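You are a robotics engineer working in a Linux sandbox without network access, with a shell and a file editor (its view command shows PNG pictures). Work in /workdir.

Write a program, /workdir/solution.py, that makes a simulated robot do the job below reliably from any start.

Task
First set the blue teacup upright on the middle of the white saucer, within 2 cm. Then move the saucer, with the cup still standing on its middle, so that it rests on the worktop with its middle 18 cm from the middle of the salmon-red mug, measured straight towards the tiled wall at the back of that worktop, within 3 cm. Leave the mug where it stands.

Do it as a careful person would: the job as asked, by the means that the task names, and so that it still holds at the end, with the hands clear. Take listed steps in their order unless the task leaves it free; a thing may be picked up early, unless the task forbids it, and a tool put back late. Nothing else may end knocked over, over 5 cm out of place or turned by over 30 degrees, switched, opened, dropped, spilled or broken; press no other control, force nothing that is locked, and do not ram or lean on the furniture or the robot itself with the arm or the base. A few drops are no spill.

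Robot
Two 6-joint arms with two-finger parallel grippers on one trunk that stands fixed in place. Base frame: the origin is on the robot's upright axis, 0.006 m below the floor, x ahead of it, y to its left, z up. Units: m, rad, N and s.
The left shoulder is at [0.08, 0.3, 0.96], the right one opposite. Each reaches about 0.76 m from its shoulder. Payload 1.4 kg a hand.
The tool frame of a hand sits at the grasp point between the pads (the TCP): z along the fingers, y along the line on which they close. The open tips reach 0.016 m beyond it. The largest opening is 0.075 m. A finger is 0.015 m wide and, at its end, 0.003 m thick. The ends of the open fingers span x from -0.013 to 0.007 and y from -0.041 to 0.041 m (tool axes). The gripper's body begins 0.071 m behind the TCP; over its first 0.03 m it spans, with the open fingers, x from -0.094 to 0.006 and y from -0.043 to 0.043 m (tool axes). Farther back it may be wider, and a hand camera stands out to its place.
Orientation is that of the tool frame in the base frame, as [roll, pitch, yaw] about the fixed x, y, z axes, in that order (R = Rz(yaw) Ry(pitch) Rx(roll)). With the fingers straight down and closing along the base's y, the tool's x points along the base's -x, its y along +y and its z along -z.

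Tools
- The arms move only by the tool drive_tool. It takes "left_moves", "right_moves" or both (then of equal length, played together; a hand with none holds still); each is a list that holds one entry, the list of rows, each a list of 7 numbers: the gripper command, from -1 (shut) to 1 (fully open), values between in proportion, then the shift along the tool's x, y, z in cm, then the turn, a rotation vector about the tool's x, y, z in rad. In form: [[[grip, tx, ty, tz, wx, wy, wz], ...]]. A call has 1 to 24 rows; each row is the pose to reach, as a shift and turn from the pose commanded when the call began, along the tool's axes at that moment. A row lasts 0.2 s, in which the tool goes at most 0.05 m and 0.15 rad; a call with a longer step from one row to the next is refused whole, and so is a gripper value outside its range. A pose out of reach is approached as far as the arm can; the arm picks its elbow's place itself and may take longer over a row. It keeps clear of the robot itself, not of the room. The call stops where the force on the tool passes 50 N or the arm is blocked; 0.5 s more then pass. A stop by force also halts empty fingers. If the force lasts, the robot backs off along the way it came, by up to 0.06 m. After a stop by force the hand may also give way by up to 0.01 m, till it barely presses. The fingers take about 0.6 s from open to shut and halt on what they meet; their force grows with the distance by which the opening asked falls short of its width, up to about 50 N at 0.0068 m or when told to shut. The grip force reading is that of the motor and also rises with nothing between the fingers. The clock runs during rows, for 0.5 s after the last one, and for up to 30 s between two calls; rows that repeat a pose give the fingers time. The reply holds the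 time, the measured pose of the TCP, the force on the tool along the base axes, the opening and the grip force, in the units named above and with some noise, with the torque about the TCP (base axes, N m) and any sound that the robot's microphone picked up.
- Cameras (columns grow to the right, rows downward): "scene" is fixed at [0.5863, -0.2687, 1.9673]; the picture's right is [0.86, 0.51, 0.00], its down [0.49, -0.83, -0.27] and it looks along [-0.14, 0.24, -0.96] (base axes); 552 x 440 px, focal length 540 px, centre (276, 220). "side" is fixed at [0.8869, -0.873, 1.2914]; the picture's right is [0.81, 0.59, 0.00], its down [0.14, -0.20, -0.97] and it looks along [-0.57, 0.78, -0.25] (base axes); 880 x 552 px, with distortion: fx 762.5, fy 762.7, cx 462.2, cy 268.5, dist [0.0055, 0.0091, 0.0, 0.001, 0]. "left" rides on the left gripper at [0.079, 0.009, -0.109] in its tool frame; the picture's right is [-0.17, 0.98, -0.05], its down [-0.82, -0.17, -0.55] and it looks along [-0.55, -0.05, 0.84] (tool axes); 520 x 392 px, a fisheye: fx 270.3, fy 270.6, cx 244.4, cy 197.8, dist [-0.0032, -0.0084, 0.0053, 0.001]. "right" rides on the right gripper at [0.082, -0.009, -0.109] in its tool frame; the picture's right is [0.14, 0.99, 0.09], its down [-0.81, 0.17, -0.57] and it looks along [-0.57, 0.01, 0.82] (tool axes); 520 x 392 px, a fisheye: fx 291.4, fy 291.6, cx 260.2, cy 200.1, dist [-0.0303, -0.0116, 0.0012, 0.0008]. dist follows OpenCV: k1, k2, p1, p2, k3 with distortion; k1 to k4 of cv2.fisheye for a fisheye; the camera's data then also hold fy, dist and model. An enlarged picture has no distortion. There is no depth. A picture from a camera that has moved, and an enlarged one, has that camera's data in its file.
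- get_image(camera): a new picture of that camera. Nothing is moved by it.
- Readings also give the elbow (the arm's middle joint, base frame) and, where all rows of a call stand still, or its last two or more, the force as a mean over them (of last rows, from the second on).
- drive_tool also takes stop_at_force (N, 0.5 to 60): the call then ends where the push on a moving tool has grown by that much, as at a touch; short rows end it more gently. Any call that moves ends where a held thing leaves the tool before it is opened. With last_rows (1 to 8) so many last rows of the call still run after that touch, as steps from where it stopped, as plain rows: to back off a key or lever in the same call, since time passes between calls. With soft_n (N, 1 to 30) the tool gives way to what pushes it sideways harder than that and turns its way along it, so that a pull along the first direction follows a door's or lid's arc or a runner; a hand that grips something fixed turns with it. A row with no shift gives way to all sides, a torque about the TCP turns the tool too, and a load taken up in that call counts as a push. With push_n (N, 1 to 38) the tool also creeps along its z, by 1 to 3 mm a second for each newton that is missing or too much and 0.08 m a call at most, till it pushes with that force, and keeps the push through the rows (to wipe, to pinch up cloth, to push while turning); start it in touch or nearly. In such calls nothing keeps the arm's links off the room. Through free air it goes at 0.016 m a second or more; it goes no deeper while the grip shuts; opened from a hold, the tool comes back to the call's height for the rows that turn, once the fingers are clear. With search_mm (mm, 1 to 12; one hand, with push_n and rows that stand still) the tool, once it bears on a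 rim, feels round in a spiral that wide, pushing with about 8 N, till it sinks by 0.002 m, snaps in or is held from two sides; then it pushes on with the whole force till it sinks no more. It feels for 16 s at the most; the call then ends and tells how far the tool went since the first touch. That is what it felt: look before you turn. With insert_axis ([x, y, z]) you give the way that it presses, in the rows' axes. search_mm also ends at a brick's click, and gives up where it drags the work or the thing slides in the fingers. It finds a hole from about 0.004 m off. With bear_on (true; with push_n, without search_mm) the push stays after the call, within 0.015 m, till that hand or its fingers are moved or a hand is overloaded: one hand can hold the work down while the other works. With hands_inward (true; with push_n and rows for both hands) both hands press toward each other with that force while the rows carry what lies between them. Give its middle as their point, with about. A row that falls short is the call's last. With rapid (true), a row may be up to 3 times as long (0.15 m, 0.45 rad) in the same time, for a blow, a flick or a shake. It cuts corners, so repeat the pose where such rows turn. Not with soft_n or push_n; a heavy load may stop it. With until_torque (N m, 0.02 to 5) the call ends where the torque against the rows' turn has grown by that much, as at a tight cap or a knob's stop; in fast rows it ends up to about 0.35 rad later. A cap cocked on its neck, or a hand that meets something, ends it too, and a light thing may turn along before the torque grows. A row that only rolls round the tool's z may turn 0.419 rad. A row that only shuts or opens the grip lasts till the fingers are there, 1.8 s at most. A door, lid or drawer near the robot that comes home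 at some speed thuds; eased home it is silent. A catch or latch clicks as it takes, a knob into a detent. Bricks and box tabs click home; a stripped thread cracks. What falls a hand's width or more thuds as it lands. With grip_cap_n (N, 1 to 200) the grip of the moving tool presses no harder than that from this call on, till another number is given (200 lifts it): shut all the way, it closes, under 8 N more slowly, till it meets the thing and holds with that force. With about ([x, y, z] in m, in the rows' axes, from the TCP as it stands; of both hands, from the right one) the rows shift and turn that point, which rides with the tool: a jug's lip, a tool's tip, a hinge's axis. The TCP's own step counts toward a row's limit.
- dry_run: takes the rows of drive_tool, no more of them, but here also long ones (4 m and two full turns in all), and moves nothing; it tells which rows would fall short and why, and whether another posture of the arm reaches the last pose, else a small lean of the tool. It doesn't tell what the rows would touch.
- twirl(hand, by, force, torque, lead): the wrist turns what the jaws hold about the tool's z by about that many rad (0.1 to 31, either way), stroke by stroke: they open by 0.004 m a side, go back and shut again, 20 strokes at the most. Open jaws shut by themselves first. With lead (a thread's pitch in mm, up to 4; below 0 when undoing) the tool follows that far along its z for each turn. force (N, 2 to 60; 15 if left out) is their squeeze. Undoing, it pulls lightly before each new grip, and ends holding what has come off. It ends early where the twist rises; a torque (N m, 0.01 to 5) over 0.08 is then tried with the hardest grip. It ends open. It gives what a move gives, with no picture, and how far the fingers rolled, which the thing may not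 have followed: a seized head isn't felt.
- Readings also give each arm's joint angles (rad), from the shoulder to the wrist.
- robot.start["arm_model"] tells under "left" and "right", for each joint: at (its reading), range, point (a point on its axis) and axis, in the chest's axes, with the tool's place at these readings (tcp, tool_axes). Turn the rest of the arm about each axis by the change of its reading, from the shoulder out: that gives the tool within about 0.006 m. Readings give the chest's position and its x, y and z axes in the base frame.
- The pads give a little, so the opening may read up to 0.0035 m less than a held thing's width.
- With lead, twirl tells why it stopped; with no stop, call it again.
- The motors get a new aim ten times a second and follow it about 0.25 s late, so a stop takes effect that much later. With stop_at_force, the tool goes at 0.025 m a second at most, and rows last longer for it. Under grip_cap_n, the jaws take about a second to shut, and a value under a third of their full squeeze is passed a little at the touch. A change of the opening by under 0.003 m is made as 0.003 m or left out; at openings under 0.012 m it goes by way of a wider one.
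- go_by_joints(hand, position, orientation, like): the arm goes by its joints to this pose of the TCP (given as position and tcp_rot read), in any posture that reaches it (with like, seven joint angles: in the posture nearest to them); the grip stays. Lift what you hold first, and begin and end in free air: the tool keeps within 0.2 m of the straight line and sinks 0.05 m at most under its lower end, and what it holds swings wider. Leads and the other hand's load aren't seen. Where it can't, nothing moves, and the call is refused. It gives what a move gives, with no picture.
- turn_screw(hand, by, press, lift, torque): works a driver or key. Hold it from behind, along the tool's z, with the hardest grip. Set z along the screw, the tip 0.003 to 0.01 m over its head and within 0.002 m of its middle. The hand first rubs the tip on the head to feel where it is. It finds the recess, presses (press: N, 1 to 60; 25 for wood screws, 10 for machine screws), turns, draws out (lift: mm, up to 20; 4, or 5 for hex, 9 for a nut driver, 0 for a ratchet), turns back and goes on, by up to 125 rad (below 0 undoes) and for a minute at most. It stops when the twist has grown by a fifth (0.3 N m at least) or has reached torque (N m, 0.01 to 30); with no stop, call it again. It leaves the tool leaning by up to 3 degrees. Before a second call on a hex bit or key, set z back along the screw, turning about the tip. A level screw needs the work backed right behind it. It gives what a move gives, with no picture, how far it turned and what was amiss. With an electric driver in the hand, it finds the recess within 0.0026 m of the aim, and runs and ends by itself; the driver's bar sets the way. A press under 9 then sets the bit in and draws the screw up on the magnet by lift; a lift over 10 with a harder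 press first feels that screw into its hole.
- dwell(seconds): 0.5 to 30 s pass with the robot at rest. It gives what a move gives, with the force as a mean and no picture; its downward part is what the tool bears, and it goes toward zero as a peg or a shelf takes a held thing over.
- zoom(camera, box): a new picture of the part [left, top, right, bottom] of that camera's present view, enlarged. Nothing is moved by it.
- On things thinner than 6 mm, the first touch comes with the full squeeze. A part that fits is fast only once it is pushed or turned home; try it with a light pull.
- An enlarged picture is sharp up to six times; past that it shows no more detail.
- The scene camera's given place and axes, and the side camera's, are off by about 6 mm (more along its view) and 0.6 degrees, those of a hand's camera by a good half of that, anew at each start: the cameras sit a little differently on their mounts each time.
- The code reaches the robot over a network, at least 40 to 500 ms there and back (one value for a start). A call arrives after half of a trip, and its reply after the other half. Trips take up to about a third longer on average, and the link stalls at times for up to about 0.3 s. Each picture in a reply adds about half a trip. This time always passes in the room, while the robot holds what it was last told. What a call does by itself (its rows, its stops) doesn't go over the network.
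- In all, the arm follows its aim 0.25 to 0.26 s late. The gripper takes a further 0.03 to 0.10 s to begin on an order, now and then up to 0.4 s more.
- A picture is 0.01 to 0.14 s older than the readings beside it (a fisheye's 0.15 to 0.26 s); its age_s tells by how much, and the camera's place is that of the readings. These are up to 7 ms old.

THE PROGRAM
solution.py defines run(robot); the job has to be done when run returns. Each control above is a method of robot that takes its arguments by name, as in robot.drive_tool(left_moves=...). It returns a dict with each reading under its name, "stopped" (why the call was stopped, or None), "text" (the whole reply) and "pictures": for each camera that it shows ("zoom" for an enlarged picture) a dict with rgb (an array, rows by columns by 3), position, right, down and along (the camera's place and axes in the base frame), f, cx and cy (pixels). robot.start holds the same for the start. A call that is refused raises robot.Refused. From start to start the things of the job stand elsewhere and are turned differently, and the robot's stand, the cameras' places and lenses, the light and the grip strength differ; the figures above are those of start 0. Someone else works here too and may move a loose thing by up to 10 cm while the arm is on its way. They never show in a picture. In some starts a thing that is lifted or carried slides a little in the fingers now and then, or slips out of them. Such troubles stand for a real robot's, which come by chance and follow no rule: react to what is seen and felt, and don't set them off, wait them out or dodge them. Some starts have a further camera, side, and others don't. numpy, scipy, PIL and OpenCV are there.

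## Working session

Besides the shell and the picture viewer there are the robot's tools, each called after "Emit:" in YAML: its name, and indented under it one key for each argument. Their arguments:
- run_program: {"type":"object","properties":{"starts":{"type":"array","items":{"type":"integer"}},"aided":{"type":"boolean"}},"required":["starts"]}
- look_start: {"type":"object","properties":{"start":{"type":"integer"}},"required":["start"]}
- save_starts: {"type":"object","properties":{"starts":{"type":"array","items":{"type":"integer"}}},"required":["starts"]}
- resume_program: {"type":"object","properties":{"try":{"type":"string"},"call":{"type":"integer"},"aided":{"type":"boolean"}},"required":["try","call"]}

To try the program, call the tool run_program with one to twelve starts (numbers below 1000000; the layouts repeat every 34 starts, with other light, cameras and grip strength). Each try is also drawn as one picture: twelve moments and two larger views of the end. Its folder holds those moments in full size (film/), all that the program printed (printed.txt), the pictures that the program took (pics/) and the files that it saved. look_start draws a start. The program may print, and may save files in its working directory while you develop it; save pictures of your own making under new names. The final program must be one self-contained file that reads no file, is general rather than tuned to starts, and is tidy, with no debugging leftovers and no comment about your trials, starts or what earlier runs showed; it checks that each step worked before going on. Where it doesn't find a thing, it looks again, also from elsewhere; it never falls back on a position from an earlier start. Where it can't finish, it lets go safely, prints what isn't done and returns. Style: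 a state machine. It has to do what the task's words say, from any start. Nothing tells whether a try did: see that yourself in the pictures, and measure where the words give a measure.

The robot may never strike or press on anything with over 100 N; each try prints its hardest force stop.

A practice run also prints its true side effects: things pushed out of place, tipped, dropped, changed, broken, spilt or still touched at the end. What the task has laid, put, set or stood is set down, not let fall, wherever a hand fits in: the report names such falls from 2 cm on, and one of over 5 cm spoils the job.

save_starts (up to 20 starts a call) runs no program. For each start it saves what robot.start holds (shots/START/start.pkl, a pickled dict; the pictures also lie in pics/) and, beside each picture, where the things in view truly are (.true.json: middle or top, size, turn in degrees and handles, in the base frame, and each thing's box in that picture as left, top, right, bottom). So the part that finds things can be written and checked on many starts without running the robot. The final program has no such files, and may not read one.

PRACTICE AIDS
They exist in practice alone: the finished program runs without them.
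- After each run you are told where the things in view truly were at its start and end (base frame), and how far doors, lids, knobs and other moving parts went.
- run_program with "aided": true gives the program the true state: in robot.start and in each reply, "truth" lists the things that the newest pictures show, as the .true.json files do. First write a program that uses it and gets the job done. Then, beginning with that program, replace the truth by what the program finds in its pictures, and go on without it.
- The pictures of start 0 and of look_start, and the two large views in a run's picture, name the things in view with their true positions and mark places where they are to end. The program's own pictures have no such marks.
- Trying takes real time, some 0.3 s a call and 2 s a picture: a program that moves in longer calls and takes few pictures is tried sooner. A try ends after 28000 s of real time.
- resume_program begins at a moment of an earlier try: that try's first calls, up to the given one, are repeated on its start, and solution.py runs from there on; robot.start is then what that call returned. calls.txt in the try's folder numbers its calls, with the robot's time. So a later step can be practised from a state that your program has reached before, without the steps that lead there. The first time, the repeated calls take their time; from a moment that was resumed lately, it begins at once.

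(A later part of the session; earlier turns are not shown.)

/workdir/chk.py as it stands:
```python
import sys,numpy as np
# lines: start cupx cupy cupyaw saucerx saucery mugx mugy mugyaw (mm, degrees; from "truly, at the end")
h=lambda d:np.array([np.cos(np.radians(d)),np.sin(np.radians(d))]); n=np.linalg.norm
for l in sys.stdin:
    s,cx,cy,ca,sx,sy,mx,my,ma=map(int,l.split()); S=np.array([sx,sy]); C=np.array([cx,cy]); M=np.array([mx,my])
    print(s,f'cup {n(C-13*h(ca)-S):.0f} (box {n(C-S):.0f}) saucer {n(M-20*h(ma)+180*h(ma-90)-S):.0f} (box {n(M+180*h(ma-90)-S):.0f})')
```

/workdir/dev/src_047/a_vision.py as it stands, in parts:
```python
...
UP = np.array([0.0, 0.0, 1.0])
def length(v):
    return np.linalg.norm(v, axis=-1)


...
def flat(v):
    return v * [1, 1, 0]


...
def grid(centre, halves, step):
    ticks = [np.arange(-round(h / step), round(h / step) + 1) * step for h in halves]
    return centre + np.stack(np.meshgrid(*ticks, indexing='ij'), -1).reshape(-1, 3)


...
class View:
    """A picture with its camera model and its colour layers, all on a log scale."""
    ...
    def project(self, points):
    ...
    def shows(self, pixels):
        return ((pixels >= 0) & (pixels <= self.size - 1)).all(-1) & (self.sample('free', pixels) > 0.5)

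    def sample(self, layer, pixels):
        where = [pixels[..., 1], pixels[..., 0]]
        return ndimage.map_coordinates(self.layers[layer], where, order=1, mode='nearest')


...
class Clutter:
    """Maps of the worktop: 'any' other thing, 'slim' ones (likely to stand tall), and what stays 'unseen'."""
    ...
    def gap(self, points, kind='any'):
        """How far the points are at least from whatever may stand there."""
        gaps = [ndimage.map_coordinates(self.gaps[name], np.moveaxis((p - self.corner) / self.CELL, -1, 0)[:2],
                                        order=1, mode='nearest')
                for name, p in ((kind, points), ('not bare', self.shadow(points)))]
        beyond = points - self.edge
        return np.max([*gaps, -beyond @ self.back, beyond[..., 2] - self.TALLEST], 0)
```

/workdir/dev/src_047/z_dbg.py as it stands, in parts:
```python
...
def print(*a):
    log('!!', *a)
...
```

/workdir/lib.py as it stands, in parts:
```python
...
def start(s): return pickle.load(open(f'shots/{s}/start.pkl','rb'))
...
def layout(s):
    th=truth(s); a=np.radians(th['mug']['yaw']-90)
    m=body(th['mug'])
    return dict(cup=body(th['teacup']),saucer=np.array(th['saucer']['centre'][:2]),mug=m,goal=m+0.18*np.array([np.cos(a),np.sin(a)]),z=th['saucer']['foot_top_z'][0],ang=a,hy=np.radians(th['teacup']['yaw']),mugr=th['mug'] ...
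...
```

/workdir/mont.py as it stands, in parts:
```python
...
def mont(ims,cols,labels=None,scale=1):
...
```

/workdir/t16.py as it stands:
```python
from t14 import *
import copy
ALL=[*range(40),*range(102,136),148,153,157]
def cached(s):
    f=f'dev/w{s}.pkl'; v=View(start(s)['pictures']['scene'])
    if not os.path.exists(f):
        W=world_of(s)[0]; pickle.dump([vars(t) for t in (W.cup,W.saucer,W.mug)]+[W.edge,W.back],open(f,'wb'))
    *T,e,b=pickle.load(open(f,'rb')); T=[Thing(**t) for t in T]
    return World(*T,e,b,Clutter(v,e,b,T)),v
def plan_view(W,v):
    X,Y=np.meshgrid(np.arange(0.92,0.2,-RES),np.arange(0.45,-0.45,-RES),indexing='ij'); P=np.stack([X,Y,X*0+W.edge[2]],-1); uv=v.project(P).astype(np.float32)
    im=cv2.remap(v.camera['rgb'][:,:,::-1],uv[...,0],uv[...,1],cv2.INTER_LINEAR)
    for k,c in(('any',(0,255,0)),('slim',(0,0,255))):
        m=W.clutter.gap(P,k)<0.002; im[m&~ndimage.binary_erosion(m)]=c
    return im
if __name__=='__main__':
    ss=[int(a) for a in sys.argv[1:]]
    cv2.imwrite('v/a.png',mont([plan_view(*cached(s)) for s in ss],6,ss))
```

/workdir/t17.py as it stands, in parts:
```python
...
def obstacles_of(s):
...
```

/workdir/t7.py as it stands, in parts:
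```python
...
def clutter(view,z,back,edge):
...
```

Emit:
run_program:
  starts: [238,239,240,241,242,243,244,245,246,247,248,249]

```text
start 238: the program ran to its end; ended at 88 s after 57 calls; force stops 0; side effects: none; picture: runs/047_start238/film.png
truly, at the start (base frame, m): teacup middle [0.66, -0.175, 0.946], turned -86.0 degrees; saucer middle [0.477, -0.122, 0.925], turned -28.0 degrees; deep worktop top [0.881, -0.154, 0.916], turned -97.0 degrees; lid middle [0.403, -0.345, 1.01], turned -160.0 degrees; spice jar middle [0.403, -0.345, 0.965], turned -160.0 degrees; squash bottle middle [0.545, 0.195, 1.029], turned -151.0 degrees; squash bottle cap middle [0.545, 0.195, 1.139], turned -151.0 degrees; mug middle [0.473, 0.029, 0.961], turned 83.0 degrees; teaspoon middle [0.571, -0.545, 0.923], turned 34.0 degrees; top drawer unit drawer middle [0.526, -0.446, 0.784], slid to 0.0 (shut 0.0, open 0.475); trivet middle [0.61, -0.384, 0.924], turned -37.0 degrees
truly, at the end (base frame, m): teacup middle [0.657, -0.016, 0.953], turned -53.0 degrees; saucer middle [0.65, -0.009, 0.925], turned -8.0 degrees; deep worktop top [0.881, -0.154, 0.916], turned -97.0 degrees; lid middle [0.411, -0.35, 1.01], turned -164.0 degrees; spice jar middle [0.411, -0.35, 0.965], turned -164.0 degrees; squash bottle middle [0.545, 0.195, 1.029], turned -151.0 degrees; squash bottle cap middle [0.545, 0.195, 1.139], turned -151.0 degrees; mug middle [0.473, 0.029, 0.961], turned 83.0 degrees; trivet middle [0.61, -0.384, 0.924], turned -37.0 degrees; top drawer unit drawer middle [0.526, -0.446, 0.784], slid to 0.0 (shut 0.0, open 0.475); teaspoon middle [0.571, -0.545, 0.923], turned 34.0 degrees
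truly, parts that move: top drawer unit drawer slides from 0 (shut) to 475 (open) mm: 0 at the start, 0 to 0 on the way, 0 at the end; second drawer unit drawer slides from 0 (shut) to 475 (open) mm: 0 at the start, 0 to 0 on the way, 0 at the end
Done: the cup stands on the saucer, and the saucer behind the mug.

start 239: the program ran to its end; ended at 125 s after 74 calls; force stops 0; side effects: none; picture: runs/047_start239/film.png
truly, at the start (base frame, m): teacup middle [0.646, -0.166, 0.942], turned -106.0 degrees; saucer middle [0.517, -0.26, 0.921], turned 96.0 degrees; deep worktop top [0.893, -0.079, 0.911], turned -91.0 degrees; olive oil bottle middle [0.524, 0.182, 1.055], turned 81.0 degrees; mug middle [0.478, -0.009, 0.96], turned 89.0 degrees; top drawer unit drawer middle [0.571, -0.408, 0.78], slid to 0.0 (shut 0.0, open 0.475); spice jar middle [0.585, -0.471, 0.961], turned -161.0 degrees; lid middle [0.585, -0.471, 1.006], turned -161.0 degrees; left crockery cupboard door middle [0.382, 0.391, 0.512], turned to 0.0 degrees (shut 0.0, open 108.0); lid middle [0.524, 0.182, 1.193], turned 81.0 degrees; second drawer unit drawer middle [0.571, -0.408, 0.636], slid to 0.0 (shut 0.0, open 0.475); trivet middle [0.689, -0.373, 0.92], turned -95.0 degrees; right crockery cupboard door middle [0.378, 0.062, 0.512], turned to 0.0 degrees (shut 0.0, open 108.0)
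truly, at the end (base frame, m): teacup middle [0.668, -0.03, 0.948], turned -23.0 degrees; saucer middle [0.654, -0.024, 0.921], turned 136.0 degrees; deep worktop top [0.893, -0.079, 0.911], turned -91.0 degrees; olive oil bottle middle [0.524, 0.182, 1.055], turned 81.0 degrees; lid middle [0.524, 0.182, 1.193], turned 81.0 degrees; mug middle [0.478, -0.009, 0.96], turned 89.0 degrees; lid middle [0.585, -0.471, 1.006], turned -161.0 degrees; spice jar middle [0.585, -0.471, 0.961], turned -161.0 degrees; top drawer unit drawer middle [0.571, -0.408, 0.78], slid to 0.0 (shut 0.0, open 0.475)
truly, parts that move: top drawer unit drawer slides from 0 (shut) to 475 (open) mm: 0 at the start, 0 to 0 on the way, 0 at the end; left crockery cupboard door turns from 0 (shut) to 108 (open) degrees: 0 at the start, 0 to 0 on the way, 0 at the end; second drawer unit drawer slides from 0 (shut) to 475 (open) mm: 0 at the start, 0 to 0 on the way, 0 at the end; right crockery cupboard door turns from 0 (shut) to 108 (open) degrees: 0 at the start, 0 to 0 on the way, 0 at the end
pinch_cup: the cup has been moved
Done: the cup stands on the saucer, and the saucer behind the mug.

start 240: the program ran to its end; ended at 152 s after 80 calls; force stops 0; side effects: none; picture: runs/047_start240/film.png
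truly, at the start (base frame, m): teacup middle [0.704, -0.182, 0.937], turned -84.0 degrees; saucer middle [0.527, -0.077, 0.916], turned -92.0 degrees; deep worktop top [0.858, -0.111, 0.906], turned -93.0 degrees; mug middle [0.429, 0.193, 0.956], turned 87.0 degrees; teaspoon middle [0.576, -0.532, 0.913], turned 37.0 degrees; top drawer unit drawer middle [0.524, -0.427, 0.775], slid to 0.0 (shut 0.0, open 0.475); trivet middle [0.634, -0.358, 0.915], turned -56.0 degrees
truly, at the end (base frame, m): teacup middle [0.62, 0.169, 0.943], turned -19.0 degrees; saucer middle [0.607, 0.17, 0.916], turned -73.0 degrees; deep worktop top [0.858, -0.111, 0.906], turned -93.0 degrees; mug middle [0.429, 0.193, 0.956], turned 87.0 degrees; top drawer unit drawer middle [0.524, -0.427, 0.775], slid to 0.0 (shut 0.0, open 0.475); trivet middle [0.634, -0.358, 0.915], turned -56.0 degrees; teaspoon middle [0.576, -0.532, 0.913], turned 37.0 degrees
truly, parts that move: top drawer unit drawer slides from 0 (shut) to 475 (open) mm: 0 at the start, 0 to 0 on the way, 0 at the end; second drawer unit drawer slides from 0 (shut) to 475 (open) mm: 0 at the start, 0 to 0 on the way, 0 at the end; right crockery cupboard door turns from 0 (shut) to 108 (open) degrees: 0 at the start, 0 to 0 on the way, 0 at the end
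carry_cup: stopped in row 4 (right hand): the held thing left the tool; the commanded pose is now the measured one
Done: the cup stands on the saucer, and the saucer behind the mug.

start 241: the program ran to its end; ended at 131 s after 72 calls; force stops 0; side effects: none; picture: runs/047_start241/film.png
truly, at the start (base frame, m): teacup middle [0.744, 0.012, 0.942], turned -71.0 degrees; saucer middle [0.507, -0.114, 0.921], turned 55.0 degrees; deep worktop top [0.912, 0.044, 0.912], turned -91.0 degrees; mug middle [0.494, 0.202, 0.963], turned 89.0 degrees; top drawer unit drawer middle [0.586, -0.28, 0.78], slid to 0.0 (shut 0.0, open 0.475); condiment bottle middle [0.592, 0.364, 1.028], turned 104.0 degrees; second drawer unit drawer middle [0.586, -0.28, 0.637], slid to 0.0 (shut 0.0, open 0.475); teaspoon middle [0.664, -0.375, 0.919], turned -23.0 degrees; lid middle [0.592, 0.364, 1.139], turned 104.0 degrees; right crockery cupboard door middle [0.4, 0.193, 0.512], turned to 0.0 degrees (shut 0.0, open 108.0); trivet middle [0.709, -0.238, 0.92], turned -85.0 degrees; left crockery cupboard door middle [0.408, 0.522, 0.512], turned to 0.0 degrees (shut 0.0, open 108.0)
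truly, at the end (base frame, m): teacup middle [0.684, 0.178, 0.949], turned -10.0 degrees; saucer middle [0.671, 0.176, 0.921], turned 94.0 degrees; deep worktop top [0.912, 0.044, 0.912], turned -91.0 degrees; mug middle [0.494, 0.202, 0.963], turned 89.0 degrees; condiment bottle middle [0.592, 0.364, 1.028], turned 104.0 degrees; lid middle [0.592, 0.364, 1.139], turned 104.0 degrees; top drawer unit drawer middle [0.586, -0.28, 0.78], slid to 0.0 (shut 0.0, open 0.475)
truly, parts that move: top drawer unit drawer slides from 0 (shut) to 475 (open) mm: 0 at the start, 0 to 0 on the way, 0 at the end; second drawer unit drawer slides from 0 (shut) to 475 (open) mm: 0 at the start, 0 to 0 on the way, 0 at the end; right crockery cupboard door turns from 0 (shut) to 108 (open) degrees: 0 at the start, 0 to 0 on the way, 0 at the end; left crockery cupboard door turns from 0 (shut) to 108 (open) degrees: 0 at the start, 0 to 0 on the way, 0 at the end
pinch_cup: the cup is not where it was
Done: the cup stands on the saucer, and the saucer behind the mug.

start 242: the program ran to its end; ended at 102 s after 61 calls; force stops 0; side effects: none; picture: runs/047_start242/film.png
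truly, at the start (base frame, m): teacup middle [0.653, -0.133, 0.938], turned -87.0 degrees; saucer middle [0.514, -0.128, 0.917], turned 103.0 degrees; deep worktop top [0.926, -0.082, 0.907], turned -95.0 degrees; mug middle [0.504, 0.213, 0.956], turned 85.0 degrees; top drawer unit drawer middle [0.58, -0.385, 0.776], slid to 0.0 (shut 0.0, open 0.475); box grater middle [0.564, 0.427, 1.025], turned 148.0 degrees; second drawer unit drawer middle [0.58, -0.385, 0.632], slid to 0.0 (shut 0.0, open 0.475); trivet middle [0.702, -0.307, 0.916], turned -111.0 degrees; left crockery cupboard door middle [0.452, 0.425, 0.508], turned to 0.0 degrees (shut 0.0, open 108.0); side plate middle [0.572, 0.283, 0.539], turned -103.0 degrees; right crockery cupboard door middle [0.423, 0.098, 0.508], turned to 0.0 degrees (shut 0.0, open 108.0); teaspoon middle [0.663, -0.535, 0.914], turned -11.0 degrees
truly, at the end (base frame, m): teacup middle [0.695, 0.174, 0.944], turned -19.0 degrees; saucer middle [0.682, 0.175, 0.917], turned 133.0 degrees; deep worktop top [0.926, -0.082, 0.907], turned -95.0 degrees; mug middle [0.504, 0.213, 0.956], turned 85.0 degrees; box grater middle [0.564, 0.427, 1.025], turned 148.0 degrees; top drawer unit drawer middle [0.58, -0.385, 0.776], slid to 0.0 (shut 0.0, open 0.475)
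truly, parts that move: top drawer unit drawer slides from 0 (shut) to 475 (open) mm: 0 at the start, 0 to 0 on the way, 0 at the end; second drawer unit drawer slides from 0 (shut) to 475 (open) mm: 0 at the start, 0 to 0 on the way, 0 at the end; left crockery cupboard door turns from 0 (shut) to 108 (open) degrees: 0 at the start, 0 to 0 on the way, 0 at the end; right crockery cupboard door turns from 0 (shut) to 108 (open) degrees: 0 at the start, 0 to 0 on the way, 0 at the end
Done: the cup stands on the saucer, and the saucer behind the mug.

start 243: the program ran to its end; ended at 116 s after 61 calls; force stops 0; side effects: none; picture: runs/047_start243/film.png
truly, at the start (base frame, m): teacup middle [0.694, -0.073, 0.933], turned -107.0 degrees; saucer middle [0.459, -0.083, 0.912], turned -145.0 degrees; deep worktop top [0.851, -0.07, 0.902], turned -90.0 degrees; mug middle [0.411, 0.213, 0.952], turned 90.0 degrees; lid middle [0.481, 0.361, 0.996], turned -61.0 degrees; spice jar middle [0.481, 0.361, 0.952], turned -61.0 degrees; condiment bottle middle [0.504, -0.335, 1.018], turned 158.0 degrees; lid middle [0.504, -0.335, 1.129], turned 158.0 degrees; teaspoon middle [0.585, -0.538, 0.909], turned 3.0 degrees; top drawer unit drawer middle [0.531, -0.401, 0.771], slid to 0.0 (shut 0.0, open 0.475); juice glass middle [0.635, -0.63, 0.943], turned -111.0 degrees
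truly, at the end (base frame, m): teacup middle [0.595, 0.181, 0.939], turned -76.0 degrees; saucer middle [0.593, 0.191, 0.912], turned -116.0 degrees; deep worktop top [0.851, -0.07, 0.902], turned -90.0 degrees; mug middle [0.411, 0.213, 0.952], turned 90.0 degrees; lid middle [0.481, 0.361, 0.996], turned -61.0 degrees; spice jar middle [0.481, 0.361, 0.952], turned -61.0 degrees; condiment bottle middle [0.504, -0.335, 1.018], turned 158.0 degrees; lid middle [0.504, -0.335, 1.129], turned 158.0 degrees; top drawer unit drawer middle [0.531, -0.401, 0.771], slid to 0.0 (shut 0.0, open 0.475)
truly, parts that move: top drawer unit drawer slides from 0 (shut) to 475 (open) mm: 0 at the start, 0 to 0 on the way, 0 at the end; second drawer unit drawer slides from 0 (shut) to 475 (open) mm: 0 at the start, 0 to 0 on the way, 0 at the end; right crockery cupboard door turns from 0 (shut) to 108 (open) degrees: 0 at the start, 0 to 0 on the way, 0 at the end
Done: the cup stands on the saucer, and the saucer behind the mug.

start 244: the program ran to its end; ended at 99 s after 61 calls; force stops 0; side effects: none; picture: runs/047_start244/film.png
truly, at the start (base frame, m): teacup middle [0.631, -0.105, 0.948], turned -103.0 degrees; saucer middle [0.489, -0.125, 0.927], turned 170.0 degrees; deep worktop top [0.861, -0.048, 0.917], turned -95.0 degrees; lid middle [0.528, 0.267, 1.011], turned -154.0 degrees; spice jar middle [0.528, 0.267, 0.967], turned -154.0 degrees; beer bottle middle [0.472, -0.351, 1.057], turned 143.0 degrees; mug middle [0.48, 0.124, 0.967], turned 85.0 degrees; beer bottle cap middle [0.472, -0.351, 1.192], turned 143.0 degrees; juice glass middle [0.583, -0.565, 0.958], turned -92.0 degrees; top drawer unit drawer middle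 [0.516, -0.353, 0.786], slid to 0.0 (shut 0.0, open 0.475); teaspoon middle [0.61, -0.477, 0.924], turned -4.0 degrees
truly, at the end (base frame, m): teacup middle [0.669, 0.093, 0.954], turned -15.0 degrees; saucer middle [0.656, 0.091, 0.927], turned -139.0 degrees; deep worktop top [0.861, -0.048, 0.917], turned -95.0 degrees; beer bottle middle [0.472, -0.351, 1.057], turned 143.0 degrees; beer bottle cap middle [0.472, -0.351, 1.192], turned 143.0 degrees; lid middle [0.528, 0.267, 1.011], turned -154.0 degrees; spice jar middle [0.528, 0.267, 0.967], turned -154.0 degrees; mug middle [0.48, 0.124, 0.967], turned 85.0 degrees; top drawer unit drawer middle [0.516, -0.353, 0.786], slid to 0.0 (shut 0.0, open 0.475); trivet middle [0.659, -0.33, 0.926], turned -105.0 degrees; juice glass middle [0.583, -0.565, 0.958], turned -92.0 degrees
truly, parts that move: top drawer unit drawer slides from 0 (shut) to 475 (open) mm: 0 at the start, 0 to 0 on the way, 0 at the end; second drawer unit drawer slides from 0 (shut) to 475 (open) mm: 0 at the start, 0 to 0 on the way, 0 at the end
Done: the cup stands on the saucer, and the saucer behind the mug.

start 245: the program ran to its end; ended at 132 s after 68 calls; force stops 0; side effects: none; picture: runs/047_start245/film.png
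truly, at the start (base frame, m): teacup middle [0.615, -0.1, 0.936], turned -91.0 degrees; saucer middle [0.458, -0.203, 0.915], turned 13.0 degrees; deep worktop top [0.843, -0.099, 0.905], turned -91.0 degrees; mug middle [0.408, -0.012, 0.954], turned 89.0 degrees; top drawer unit drawer middle [0.52, -0.427, 0.774], slid to 0.0 (shut 0.0, open 0.475); teaspoon middle [0.574, -0.544, 0.912], turned 1.0 degrees; trivet middle [0.645, -0.325, 0.914], turned -44.0 degrees
truly, at the end (base frame, m): teacup middle [0.597, -0.032, 0.942], turned -16.0 degrees; saucer middle [0.588, -0.03, 0.915], turned 62.0 degrees; deep worktop top [0.843, -0.099, 0.905], turned -91.0 degrees; mug middle [0.408, -0.012, 0.954], turned 89.0 degrees; top drawer unit drawer middle [0.52, -0.427, 0.774], slid to 0.0 (shut 0.0, open 0.475); trivet middle [0.645, -0.325, 0.914], turned -44.0 degrees
truly, parts that move: top drawer unit drawer slides from 0 (shut) to 475 (open) mm: 0 at the start, 0 to 0 on the way, 0 at the end; second drawer unit drawer slides from 0 (shut) to 475 (open) mm: 0 at the start, 0 to 0 on the way, 0 at the end
pinch_cup: the cup is not where it was
Done: the cup stands on the saucer, and the saucer behind the mug.

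start 246: the program ran to its end; ended at 104 s after 63 calls; force stops 0; side effects: none; picture: runs/047_start246/film.png
truly, at the start (base frame, m): teacup middle [0.686, 0.004, 0.938], turned -89.0 degrees; saucer middle [0.511, -0.061, 0.917], turned -16.0 degrees; deep worktop top [0.902, -0.02, 0.907], turned -90.0 degrees; mug middle [0.489, 0.219, 0.956], turned 90.0 degrees; box grater middle [0.535, 0.416, 1.025], turned -94.0 degrees; top drawer unit drawer middle [0.583, -0.352, 0.776], slid to 0.0 (shut 0.0, open 0.475); second drawer unit drawer middle [0.583, -0.352, 0.632], slid to 0.0 (shut 0.0, open 0.475); left crockery cupboard door middle [0.386, 0.445, 0.508], turned to 0.0 degrees (shut 0.0, open 108.0); trivet middle [0.718, -0.234, 0.916], turned -94.0 degrees; right crockery cupboard door middle [0.386, 0.116, 0.508], turned to 0.0 degrees (shut 0.0, open 108.0); juice glass middle [0.675, -0.545, 0.948], turned -70.0 degrees
truly, at the end (base frame, m): teacup middle [0.677, 0.2, 0.944], turned -33.0 degrees; saucer middle [0.667, 0.205, 0.917], turned 14.0 degrees; deep worktop top [0.902, -0.02, 0.907], turned -90.0 degrees; mug middle [0.489, 0.219, 0.956], turned 90.0 degrees; box grater middle [0.535, 0.416, 1.025], turned -94.0 degrees; top drawer unit drawer middle [0.583, -0.352, 0.776], slid to 0.0 (shut 0.0, open 0.475)
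truly, parts that move: top drawer unit drawer slides from 0 (shut) to 475 (open) mm: 0 at the start, 0 to 0 on the way, 0 at the end; second drawer unit drawer slides from 0 (shut) to 475 (open) mm: 0 at the start, 0 to 0 on the way, 0 at the end; left crockery cupboard door turns from 0 (shut) to 108 (open) degrees: 0 at the start, 0 to 0 on the way, 0 at the end; right crockery cupboard door turns from 0 (shut) to 108 (open) degrees: 0 at the start, 0 to 0 on the way, 0 at the end
Done: the cup stands on the saucer, and the saucer behind the mug.

start 247: the program ran to its end; ended at 96 s after 58 calls; force stops 0; side effects: none; picture: runs/047_start247/film.png
truly, at the start (base frame, m): teacup middle [0.642, -0.028, 0.934], turned -90.0 degrees; saucer middle [0.468, -0.052, 0.913], turned 84.0 degrees; deep worktop top [0.836, -0.047, 0.903], turned -90.0 degrees; mug middle [0.429, 0.179, 0.951], turned 90.0 degrees; top drawer unit drawer middle [0.521, -0.382, 0.772], slid to 0.0 (shut 0.0, open 0.475); teaspoon middle [0.598, -0.498, 0.91], turned -2.0 degrees
truly, at the end (base frame, m): teacup middle [0.613, 0.154, 0.94], turned -72.0 degrees; saucer middle [0.61, 0.166, 0.913], turned 94.0 degrees; deep worktop top [0.836, -0.047, 0.903], turned -90.0 degrees; mug middle [0.429, 0.179, 0.951], turned 90.0 degrees; top drawer unit drawer middle [0.521, -0.382, 0.772], slid to 0.0 (shut 0.0, open 0.475)
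truly, parts that move: top drawer unit drawer slides from 0 (shut) to 475 (open) mm: 0 at the start, 0 to 0 on the way, 0 at the end; second drawer unit drawer slides from 0 (shut) to 475 (open) mm: 0 at the start, 0 to 0 on the way, 0 at the end
Done: the cup stands on the saucer, and the saucer behind the mug.

start 248: the program ran to its end; ended at 118 s after 57 calls; force stops 0; side effects: none; picture: runs/047_start248/film.png
truly, at the start (base frame, m): teacup middle [0.767, -0.023, 0.948], turned -75.0 degrees; saucer middle [0.478, -0.047, 0.927], turned 128.0 degrees; deep worktop top [0.858, 0.012, 0.917], turned -86.0 degrees; mug middle [0.404, 0.2, 0.963], turned 94.0 degrees; coffee jar lid middle [0.491, 0.422, 1.025], turned -77.0 degrees; coffee jar middle [0.491, 0.422, 0.976], turned -77.0 degrees; top drawer unit drawer middle [0.561, -0.34, 0.786], slid to 0.0 (shut 0.0, open 0.475); teaspoon middle [0.626, -0.412, 0.924], turned 38.0 degrees
truly, at the end (base frame, m): teacup middle [0.593, 0.186, 0.954], turned -57.0 degrees; saucer middle [0.587, 0.192, 0.927], turned 148.0 degrees; deep worktop top [0.858, 0.012, 0.917], turned -86.0 degrees; mug middle [0.404, 0.2, 0.963], turned 94.0 degrees; coffee jar lid middle [0.491, 0.422, 1.025], turned -77.0 degrees; coffee jar middle [0.491, 0.422, 0.976], turned -77.0 degrees; top drawer unit drawer middle [0.561, -0.34, 0.786], slid to 0.0 (shut 0.0, open 0.475); teaspoon middle [0.626, -0.412, 0.924], turned 38.0 degrees
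truly, parts that move: top drawer unit drawer slides from 0 (shut) to 475 (open) mm: 0 at the start, 0 to 0 on the way, 0 at the end; second drawer unit drawer slides from 0 (shut) to 475 (open) mm: 0 at the start, 0 to 0 on the way, 0 at the end
Done: the cup stands on the saucer, and the saucer behind the mug.

start 249: the program ran to its end; ended at 117 s after 61 calls; force stops 0; side effects: none; picture: runs/047_start249/film.png
truly, at the start (base frame, m): teacup middle [0.702, -0.156, 0.942], turned -82.0 degrees; saucer middle [0.515, -0.077, 0.921], turned 27.0 degrees; deep worktop top [0.854, -0.155, 0.911], turned -94.0 degrees; mug middle [0.495, 0.116, 0.96], turned 86.0 degrees; top drawer unit drawer middle [0.512, -0.463, 0.78], slid to 0.0 (shut 0.0, open 0.475); teaspoon middle [0.574, -0.538, 0.918], turned -24.0 degrees; trivet middle [0.627, -0.397, 0.92], turned -130.0 degrees; juice glass middle [0.607, -0.643, 0.952], turned -46.0 degrees
truly, at the end (base frame, m): teacup middle [0.69, 0.075, 0.948], turned -49.0 degrees; saucer middle [0.682, 0.082, 0.921], turned 16.0 degrees; deep worktop top [0.854, -0.155, 0.911], turned -94.0 degrees; mug middle [0.495, 0.116, 0.96], turned 86.0 degrees; top drawer unit drawer middle [0.512, -0.463, 0.78], slid to 0.0 (shut 0.0, open 0.475); trivet middle [0.627, -0.397, 0.92], turned -130.0 degrees
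truly, parts that move: top drawer unit drawer slides from 0 (shut) to 475 (open) mm: 0 at the start, 0 to 0 on the way, 0 at the end; second drawer unit drawer slides from 0 (shut) to 475 (open) mm: 0 at the start, 0 to 0 on the way, 0 at the end
Done: the cup stands on the saucer, and the saucer behind the mug.
```

```bash
cd /workdir && python chk.py <<'E'
238 657 -16 -53 650 -9 473 29 83
239 668 -30 -23 654 -24 478 -9 89
240 620 169 -19 607 170 429 193 87
241 684 178 -10 671 176 494 202 89
242 695 174 -19 682 175 504 213 85
243 595 181 -76 593 191 411 213 90
244 669 93 -15 656 91 480 124 85
245 597 -32 -16 588 -30 408 -12 89
246 677 200 -33 667 205 489 219 90
247 613 154 -72 610 166 429 179 90
248 593 186 -57 587 192 404 200 94
249 690 75 -49 682 82 495 116 86
E
ls runs/047_start238/ runs/047_start238/film; head -12 runs/047_start238/calls.txt | cut -c1-200; ls runs/047_start238/pics/*scene.png
python - <<'E'
import cv2,glob,numpy as np
fs=sorted(glob.glob('/workdir/runs/047_start238/pics/*_scene.png'))
I=[cv2.imread(f) for f in fs]
cv2.imwrite('/workdir/v/a.png',np.vstack([np.hstack(I[:2]),np.hstack(I[2:4])]))
E
```

```text
238 cup 3 (box 10) saucer 4 (box 16)
239 cup 2 (box 15) saucer 9 (box 13)
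240 cup 3 (box 13) saucer 6 (box 14)
241 cup 4 (box 13) saucer 4 (box 23)
242 cup 3 (box 13) saucer 2 (box 22)
243 cup 3 (box 10) saucer 3 (box 22)
244 cup 5 (box 13) saucer 3 (box 18)
245 cup 4 (box 9) saucer 5 (box 15)
246 cup 2 (box 11) saucer 6 (box 14)
247 cup 1 (box 12) saucer 7 (box 13)
248 cup 5 (box 8) saucer 2 (box 21)
249 cup 3 (box 11) saucer 9 (box 23)
runs/047_start238/:
calls.txt
film
film.png
pics
printed.txt
solution.py

runs/047_start238/film:
00_0s.png
01_3s.png
02_18s.png
03_23s.png
04_34s.png
05_41s.png
06_52s.png
07_58s.png
08_73s.png
09_78s.png
10_87s.png
11_88s.png
1 1.2 s go_by_joints
2 2.5 s go_by_joints
3 2.5 s get_image
4 3.5 s zoom
5 4.0 s zoom
6 4.4 s zoom
7 11.2 s drive_tool
8 12.8 s drive_tool
9 12.9 s get_image
10 14.6 s drive_tool
11 14.6 s get_image
12 15.9 s drive_tool
runs/047_start238/pics/000_scene.png
runs/047_start238/pics/003_scene.png
runs/047_start238/pics/037_scene.png
runs/047_start238/pics/067_scene.png
```

View /workdir/runs/047_start238/film.png

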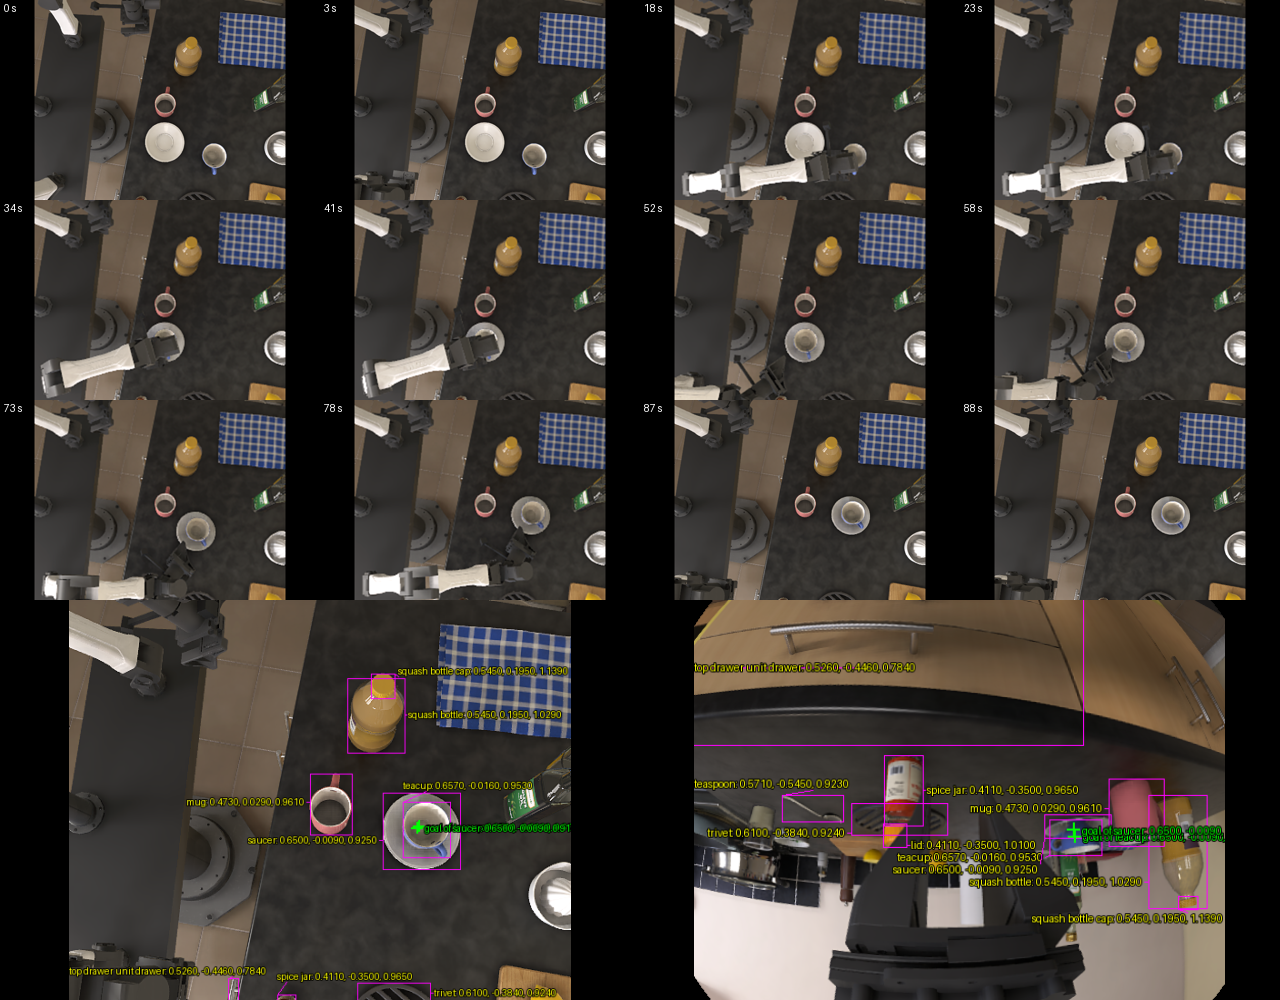

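```bash
cd /workdir && cat > t26.py <<'E'
from t17 import *
for s in range(34):
    L=layout(s)
    o=[f"{n.split()[-1]}({c[0]:.2f},{c[1]:.2f},h{top-L['z']:.2f})" for n,(c,r,top) in obstacles_of(s).items() if top-L['z']>0.06 and c[0]<0.6 and -0.48<c[1]<-0.15 and 'lid' not in n and 'cap' not in n]
    if o: print(s,np.round(L['saucer'],2),o)
E
OMP_NUM_THREADS=1 python t26.py | tail -n +2
```

```text
0 [ 0.48 -0.12] ['jar(0.40,-0.34,h0.10)']
1 [ 0.52 -0.26] ['jar(0.58,-0.47,h0.10)']
5 [ 0.46 -0.08] ['bottle(0.50,-0.34,h0.23)']
6 [ 0.49 -0.12] ['bottle(0.47,-0.35,h0.28)']
12 [ 0.51 -0.14] ['tumbler(0.43,-0.38,h0.09)']
13 [ 0.47 -0.18] ['grater(0.41,-0.41,h0.24)']
17 [ 0.5  -0.15] ['tumbler(0.39,-0.39,h0.09)']
18 [ 0.48 -0.09] ['bottle(0.47,-0.35,h0.23)']
19 [ 0.52 -0.04] ['jar(0.52,-0.24,h0.10)']
21 [ 0.52 -0.14] ['flour(0.50,-0.46,h0.19)']
22 [ 0.48 -0.15] ['bottle(0.44,-0.36,h0.23)']
28 [ 0.56 -0.1 ] ['jar(0.45,-0.34,h0.10)']
29 [ 0.49 -0.04] ['bottle(0.51,-0.26,h0.29)']
31 [ 0.51 -0.13] ['bottle(0.43,-0.34,h0.29)']
32 [ 0.52 -0.16] ['bottle(0.48,-0.43,h0.23)']
```

Emit:
save_starts:
  starts: [238,3400,3434,3468,3502,3413,3447,3481,3515,3422,3456,3490,3524,3431,3465,3499,3533,3428,3462,3496]

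```text
shots/238: start.pkl, pics/000_scene.true.json, pics/000_right.true.json, pics/000_left.true.json, pics/000_side.true.json
shots/3400: start.pkl, pics/000_scene.true.json, pics/000_right.true.json, pics/000_left.true.json, pics/000_side.true.json
shots/3434: start.pkl, pics/000_scene.true.json, pics/000_right.true.json, pics/000_left.true.json, pics/000_side.true.json
shots/3468: start.pkl, pics/000_scene.true.json, pics/000_right.true.json, pics/000_left.true.json, pics/000_side.true.json
shots/3502: start.pkl, pics/000_scene.true.json, pics/000_right.true.json, pics/000_left.true.json, pics/000_side.true.json
shots/3413: start.pkl, pics/000_scene.true.json, pics/000_right.true.json, pics/000_left.true.json, pics/000_side.true.json
shots/3447: start.pkl, pics/000_scene.true.json, pics/000_right.true.json, pics/000_left.true.json, pics/000_side.true.json
shots/3481: start.pkl, pics/000_scene.true.json, pics/000_right.true.json, pics/000_left.true.json, pics/000_side.true.json
shots/3515: start.pkl, pics/000_scene.true.json, pics/000_right.true.json, pics/000_left.true.json, pics/000_side.true.json
shots/3422: start.pkl, pics/000_scene.true.json, pics/000_right.true.json, pics/000_left.true.json, pics/000_side.true.json
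shots/3456: start.pkl, pics/000_scene.true.json, pics/000_right.true.json, pics/000_left.true.json, pics/000_side.true.json
shots/3490: start.pkl, pics/000_scene.true.json, pics/000_right.true.json, pics/000_left.true.json, pics/000_side.true.json
shots/3524: start.pkl, pics/000_scene.true.json, pics/000_right.true.json, pics/000_left.true.json, pics/000_side.true.json
shots/3431: start.pkl, pics/000_scene.true.json, pics/000_right.true.json, pics/000_left.true.json, pics/000_side.true.json
shots/3465: start.pkl, pics/000_scene.true.json, pics/000_right.true.json, pics/000_left.true.json, pics/000_side.true.json
shots/3499: start.pkl, pics/000_scene.true.json, pics/000_right.true.json, pics/000_left.true.json, pics/000_side.true.json
shots/3533: start.pkl, pics/000_scene.true.json, pics/000_right.true.json, pics/000_left.true.json, pics/000_side.true.json
shots/3428: start.pkl, pics/000_scene.true.json, pics/000_right.true.json, pics/000_left.true.json, pics/000_side.true.json
shots/3462: start.pkl, pics/000_scene.true.json, pics/000_right.true.json, pics/000_left.true.json, pics/000_side.true.json
shots/3496: start.pkl, pics/000_scene.true.json, pics/000_right.true.json, pics/000_left.true.json, pics/000_side.true.json
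```

Emit:
save_starts:
  starts: [3406,3440,3474,3412,3446,3480,3417,3451,3485,3418,3452,3486,3405,3439,3432,3466,3401,3435,3536,3558]

```text
shots/3406: start.pkl, pics/000_scene.true.json, pics/000_right.true.json, pics/000_left.true.json, pics/000_side.true.json
shots/3440: start.pkl, pics/000_scene.true.json, pics/000_right.true.json, pics/000_left.true.json, pics/000_side.true.json
shots/3474: start.pkl, pics/000_scene.true.json, pics/000_right.true.json, pics/000_left.true.json, pics/000_side.true.json
shots/3412: start.pkl, pics/000_scene.true.json, pics/000_right.true.json, pics/000_left.true.json, pics/000_side.true.json
shots/3446: start.pkl, pics/000_scene.true.json, pics/000_right.true.json, pics/000_left.true.json, pics/000_side.true.json
shots/3480: start.pkl, pics/000_scene.true.json, pics/000_right.true.json, pics/000_left.true.json, pics/000_side.true.json
shots/3417: start.pkl, pics/000_scene.true.json, pics/000_right.true.json, pics/000_left.true.json, pics/000_side.true.json
shots/3451: start.pkl, pics/000_scene.true.json, pics/000_right.true.json, pics/000_left.true.json, pics/000_side.true.json
shots/3485: start.pkl, pics/000_scene.true.json, pics/000_right.true.json, pics/000_left.true.json, pics/000_side.true.json
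shots/3418: start.pkl, pics/000_scene.true.json, pics/000_right.true.json, pics/000_left.true.json, pics/000_side.true.json
shots/3452: start.pkl, pics/000_scene.true.json, pics/000_right.true.json, pics/000_left.true.json, pics/000_side.true.json
shots/3486: start.pkl, pics/000_scene.true.json, pics/000_right.true.json, pics/000_left.true.json, pics/000_side.true.json
shots/3405: start.pkl, pics/000_scene.true.json, pics/000_right.true.json, pics/000_left.true.json, pics/000_side.true.json
shots/3439: start.pkl, pics/000_scene.true.json, pics/000_right.true.json, pics/000_left.true.json, pics/000_side.true.json
shots/3432: start.pkl, pics/000_scene.true.json, pics/000_right.true.json, pics/000_left.true.json, pics/000_side.true.json
shots/3466: start.pkl, pics/000_scene.true.json, pics/000_right.true.json, pics/000_left.true.json, pics/000_side.true.json
shots/3401: start.pkl, pics/000_scene.true.json, pics/000_right.true.json, pics/000_left.true.json, pics/000_side.true.json
shots/3435: start.pkl, pics/000_scene.true.json, pics/000_right.true.json, pics/000_left.true.json, pics/000_side.true.json
shots/3536: start.pkl, pics/000_scene.true.json, pics/000_right.true.json, pics/000_left.true.json, pics/000_side.true.json
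shots/3558: start.pkl, pics/000_scene.true.json, pics/000_right.true.json, pics/000_left.true.json, pics/000_side.true.json
```

```bash
cd /workdir && NEW="238 $(ls shots | grep '^3[45][0-9][0-9]$' | tr '\n' ' ')"; echo $NEW > dev/new40; time OMP_NUM_THREADS=1 python t17.py $NEW 2>&1 | tail -n +2 | cut -c1-170
```

```text
238.0 r-1 | r1 50>60 toS:lid3 slide:jar-7 pre:jar-36
238.1 r-1 | r1 50>60 toS:lid3 slide:jar-7 pre:jar-36
238.2 r-1 | r1 50>60 toS:lid3 slide:jar-7 pre:jar-36
3401.0 r1 | r-1 70>70 toS:jar-6 slide:trivet-7 fromS:trivet10
3401.1 r1 | r-1 70>70 toS:jar-6 slide:trivet-7 fromS:trivet10
3401.2 r1 | r-1 70>70 toS:jar-6 slide:trivet-7 fromS:trivet10
3412.0 r-1 | r1 50>70 toS:tumbler11 slide:tumbler-16 pre:tumbler-47
3412.1 r-1 | r1 50>70 toS:tumbler11 slide:tumbler-16 pre:tumbler-47
3412.2 r-1 | r1 50>70 toS:tumbler11 slide:tumbler-16 pre:tumbler-47
3435.0 r1 | r1 -20>60 fromS:mug8
3435.1 r1 | r1 -20>60 fromS:mug8
3435.2 r1 | r-1 60>60 | r1 -40>60 fromS:mug8
3446.0 r-1 | r1 50>60 toS:tumbler10 slide:tumbler-16 pre:tumbler-47
3446.1 r-1 | r1 50>60 toS:tumbler10 slide:tumbler-16 pre:tumbler-47
3446.2 r-1 | r1 50>60 toS:tumbler10 slide:tumbler-16 pre:tumbler-47
3466.0 r1 | r1W40 -20>50 
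3466.1 r1 | r1W40 -20>50 carry:mug10
3466.2 r1 | r1W40 -20>50 
120 cases; touching 12 under 12 mm 16
real	2m15.263s
user	4m9.756s
sys	0m12.804s
```

```bash
cd /workdir && cat > t27.py <<'E'
from t17 import *
ims=[];names=[]
SS=[int(a) for a in sys.argv[1:]]
for cam in ('scene','side'):
  for s in SS:
    W,v=cached(s); L=layout(s); off=W.saucer.foot-np.r_[L['saucer'],L['z']]
    if cam=='side': v=View(start(s)['pictures']['side']); W.clutter=Clutter(v,W.edge,W.back,[W.cup,W.saucer,W.mug])
    im=plan_view(W,v)
    for n,(c,r,top) in obstacles_of(s).items():
        c=c+off; cv2.circle(im,(int((0.45-c[1])/RES),int((0.92-c[0])/RES)),int(r/RES),(0,255,255),1)
    ims.append(im); names.append(f'{s} {cam}')
cv2.imwrite('v/a.png',mont(ims,len(SS),names))
E
OMP_NUM_THREADS=1 python t27.py 238 3401 3412 3446 3413 >/dev/null
```

```text
(no output)
```

View /workdir/v/a.png

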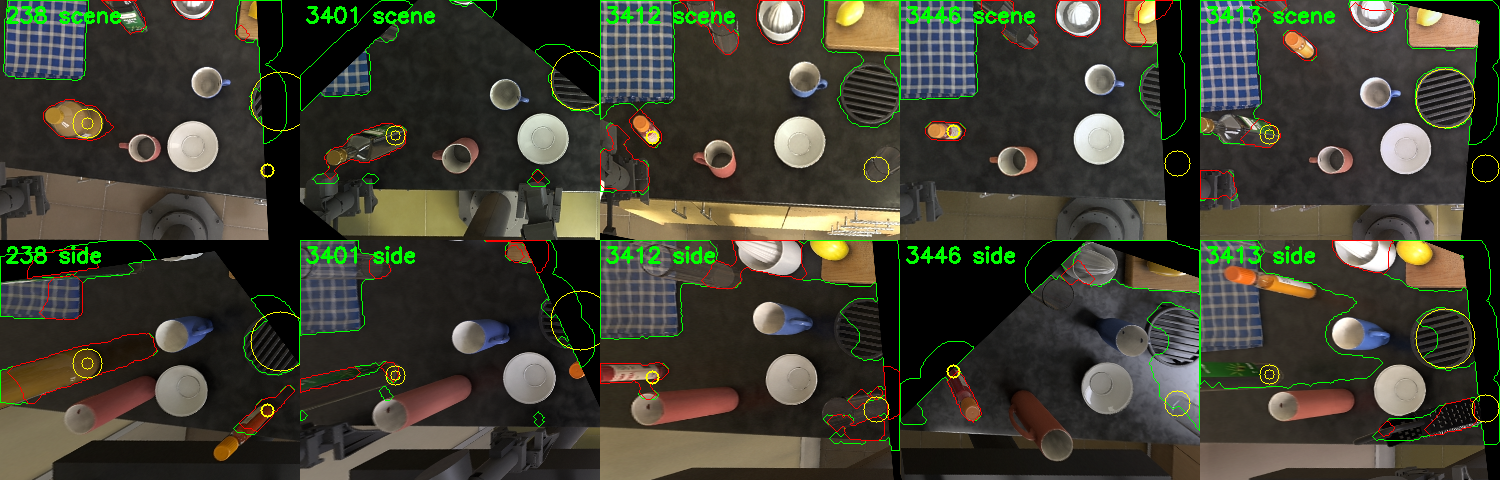

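```bash
cd /workdir && cat > t28.py <<'E'
from t17 import *
ims=[];names=[]
for s in sorted(int(d) for d in os.listdir('shots') if d.isdigit()):
    if s%34 not in(12,17,27): continue
    W,v=cached(s); L=layout(s); off=W.saucer.foot-np.r_[L['saucer'],L['z']]
    c=flat(obstacles_of(s)['tumbler'][0]+off)+W.edge[2]*UP
    if not v.shows(v.project(c[None]))[0]: continue
    P=grid(c,(0.1,0.1,0),0.002).reshape(101,101,3)[::-1,::-1]; uv=v.project(P).astype(np.float32)
    G=grid(np.array([0.6,0,c[2]]),(0.4,0.6,0),0.008); Q=v.project(G); ok=v.shows(Q)&((G-W.edge)@W.back>0.012); dd=v.sample('detail',Q)
    bare=ok&(ndimage.map_coordinates(W.clutter.gaps['not bare'],((G-W.clutter.corner)/0.004).T[:2],order=1)>0.02)
    med=np.median(dd[ok]); d=v.sample('detail',uv); near=length(P-c)<0.045
    print(s,f'median {med:.3f} bare 50/99% {np.percentile(dd[bare],[50,99]).round(3)} glass 50/75% {np.percentile(d[near],[50,75]).round(3)}')
    if s>3000:
        im=cv2.remap(v.camera['rgb'][:,:,::-1],uv[...,0],uv[...,1],cv2.INTER_LINEAR); im=np.clip(im*2.2,0,255).astype(np.uint8)
        m=W.clutter.gap(P,'slim')<0.002; im[m&~ndimage.binary_erosion(m)]=(0,0,255)
        ims.append(cv2.resize(np.hstack([im,np.dstack([np.clip(d/med*60,0,255)]*3).astype(np.uint8)]),None,fx=1.8,fy=1.8)); names.append(s)
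cv2.imwrite('v/a.png',mont(ims,4,names))
E
OMP_NUM_THREADS=1 python t28.py | tail -n +2
```

```text
17 median 0.018 bare 50/99% [0.013 0.037] glass 50/75% [0.063 0.109]
27 median 0.015 bare 50/99% [0.009 0.035] glass 50/75% [0.051 0.072]
46 median 0.016 bare 50/99% [0.013 0.023] glass 50/75% [0.076 0.115]
61 median 0.014 bare 50/99% [0.011 0.093] glass 50/75% [0.072 0.091]
80 median 0.019 bare 50/99% [0.015 0.036] glass 50/75% [0.135 0.193]
85 median 0.020 bare 50/99% [0.016 0.027] glass 50/75% [0.048 0.105]
95 median 0.019 bare 50/99% [0.009 0.063] glass 50/75% [0.039 0.063]
119 median 0.028 bare 50/99% [0.024 0.051] glass 50/75% [0.08  0.124]
129 median 0.013 bare 50/99% [0.01  0.028] glass 50/75% [0.057 0.074]
148 median 0.022 bare 50/99% [0.018 0.034] glass 50/75% [0.076 0.142]
153 median 0.021 bare 50/99% [0.011 0.064] glass 50/75% [0.067 0.131]
163 median 0.020 bare 50/99% [0.013 0.095] glass 50/75% [0.051 0.073]
182 median 0.024 bare 50/99% [0.021 0.037] glass 50/75% [0.071 0.119]
187 median 0.017 bare 50/99% [0.014 0.035] glass 50/75% [0.054 0.087]
197 median 0.015 bare 50/99% [0.012 0.054] glass 50/75% [0.05  0.088]
216 median 0.015 bare 50/99% [0.012 0.057] glass 50/75% [0.054 0.109]
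221 median 0.022 bare 50/99% [0.013 0.04 ] glass 50/75% [0.085 0.123]
3412 median 0.023 bare 50/99% [0.013 0.084] glass 50/75% [0.036 0.058]
3417 median 0.020 bare 50/99% [0.017 0.032] glass 50/75% [0.076 0.117]
3451 median 0.012 bare 50/99% [0.009 0.105] glass 50/75% [0.109 0.15 ]
```

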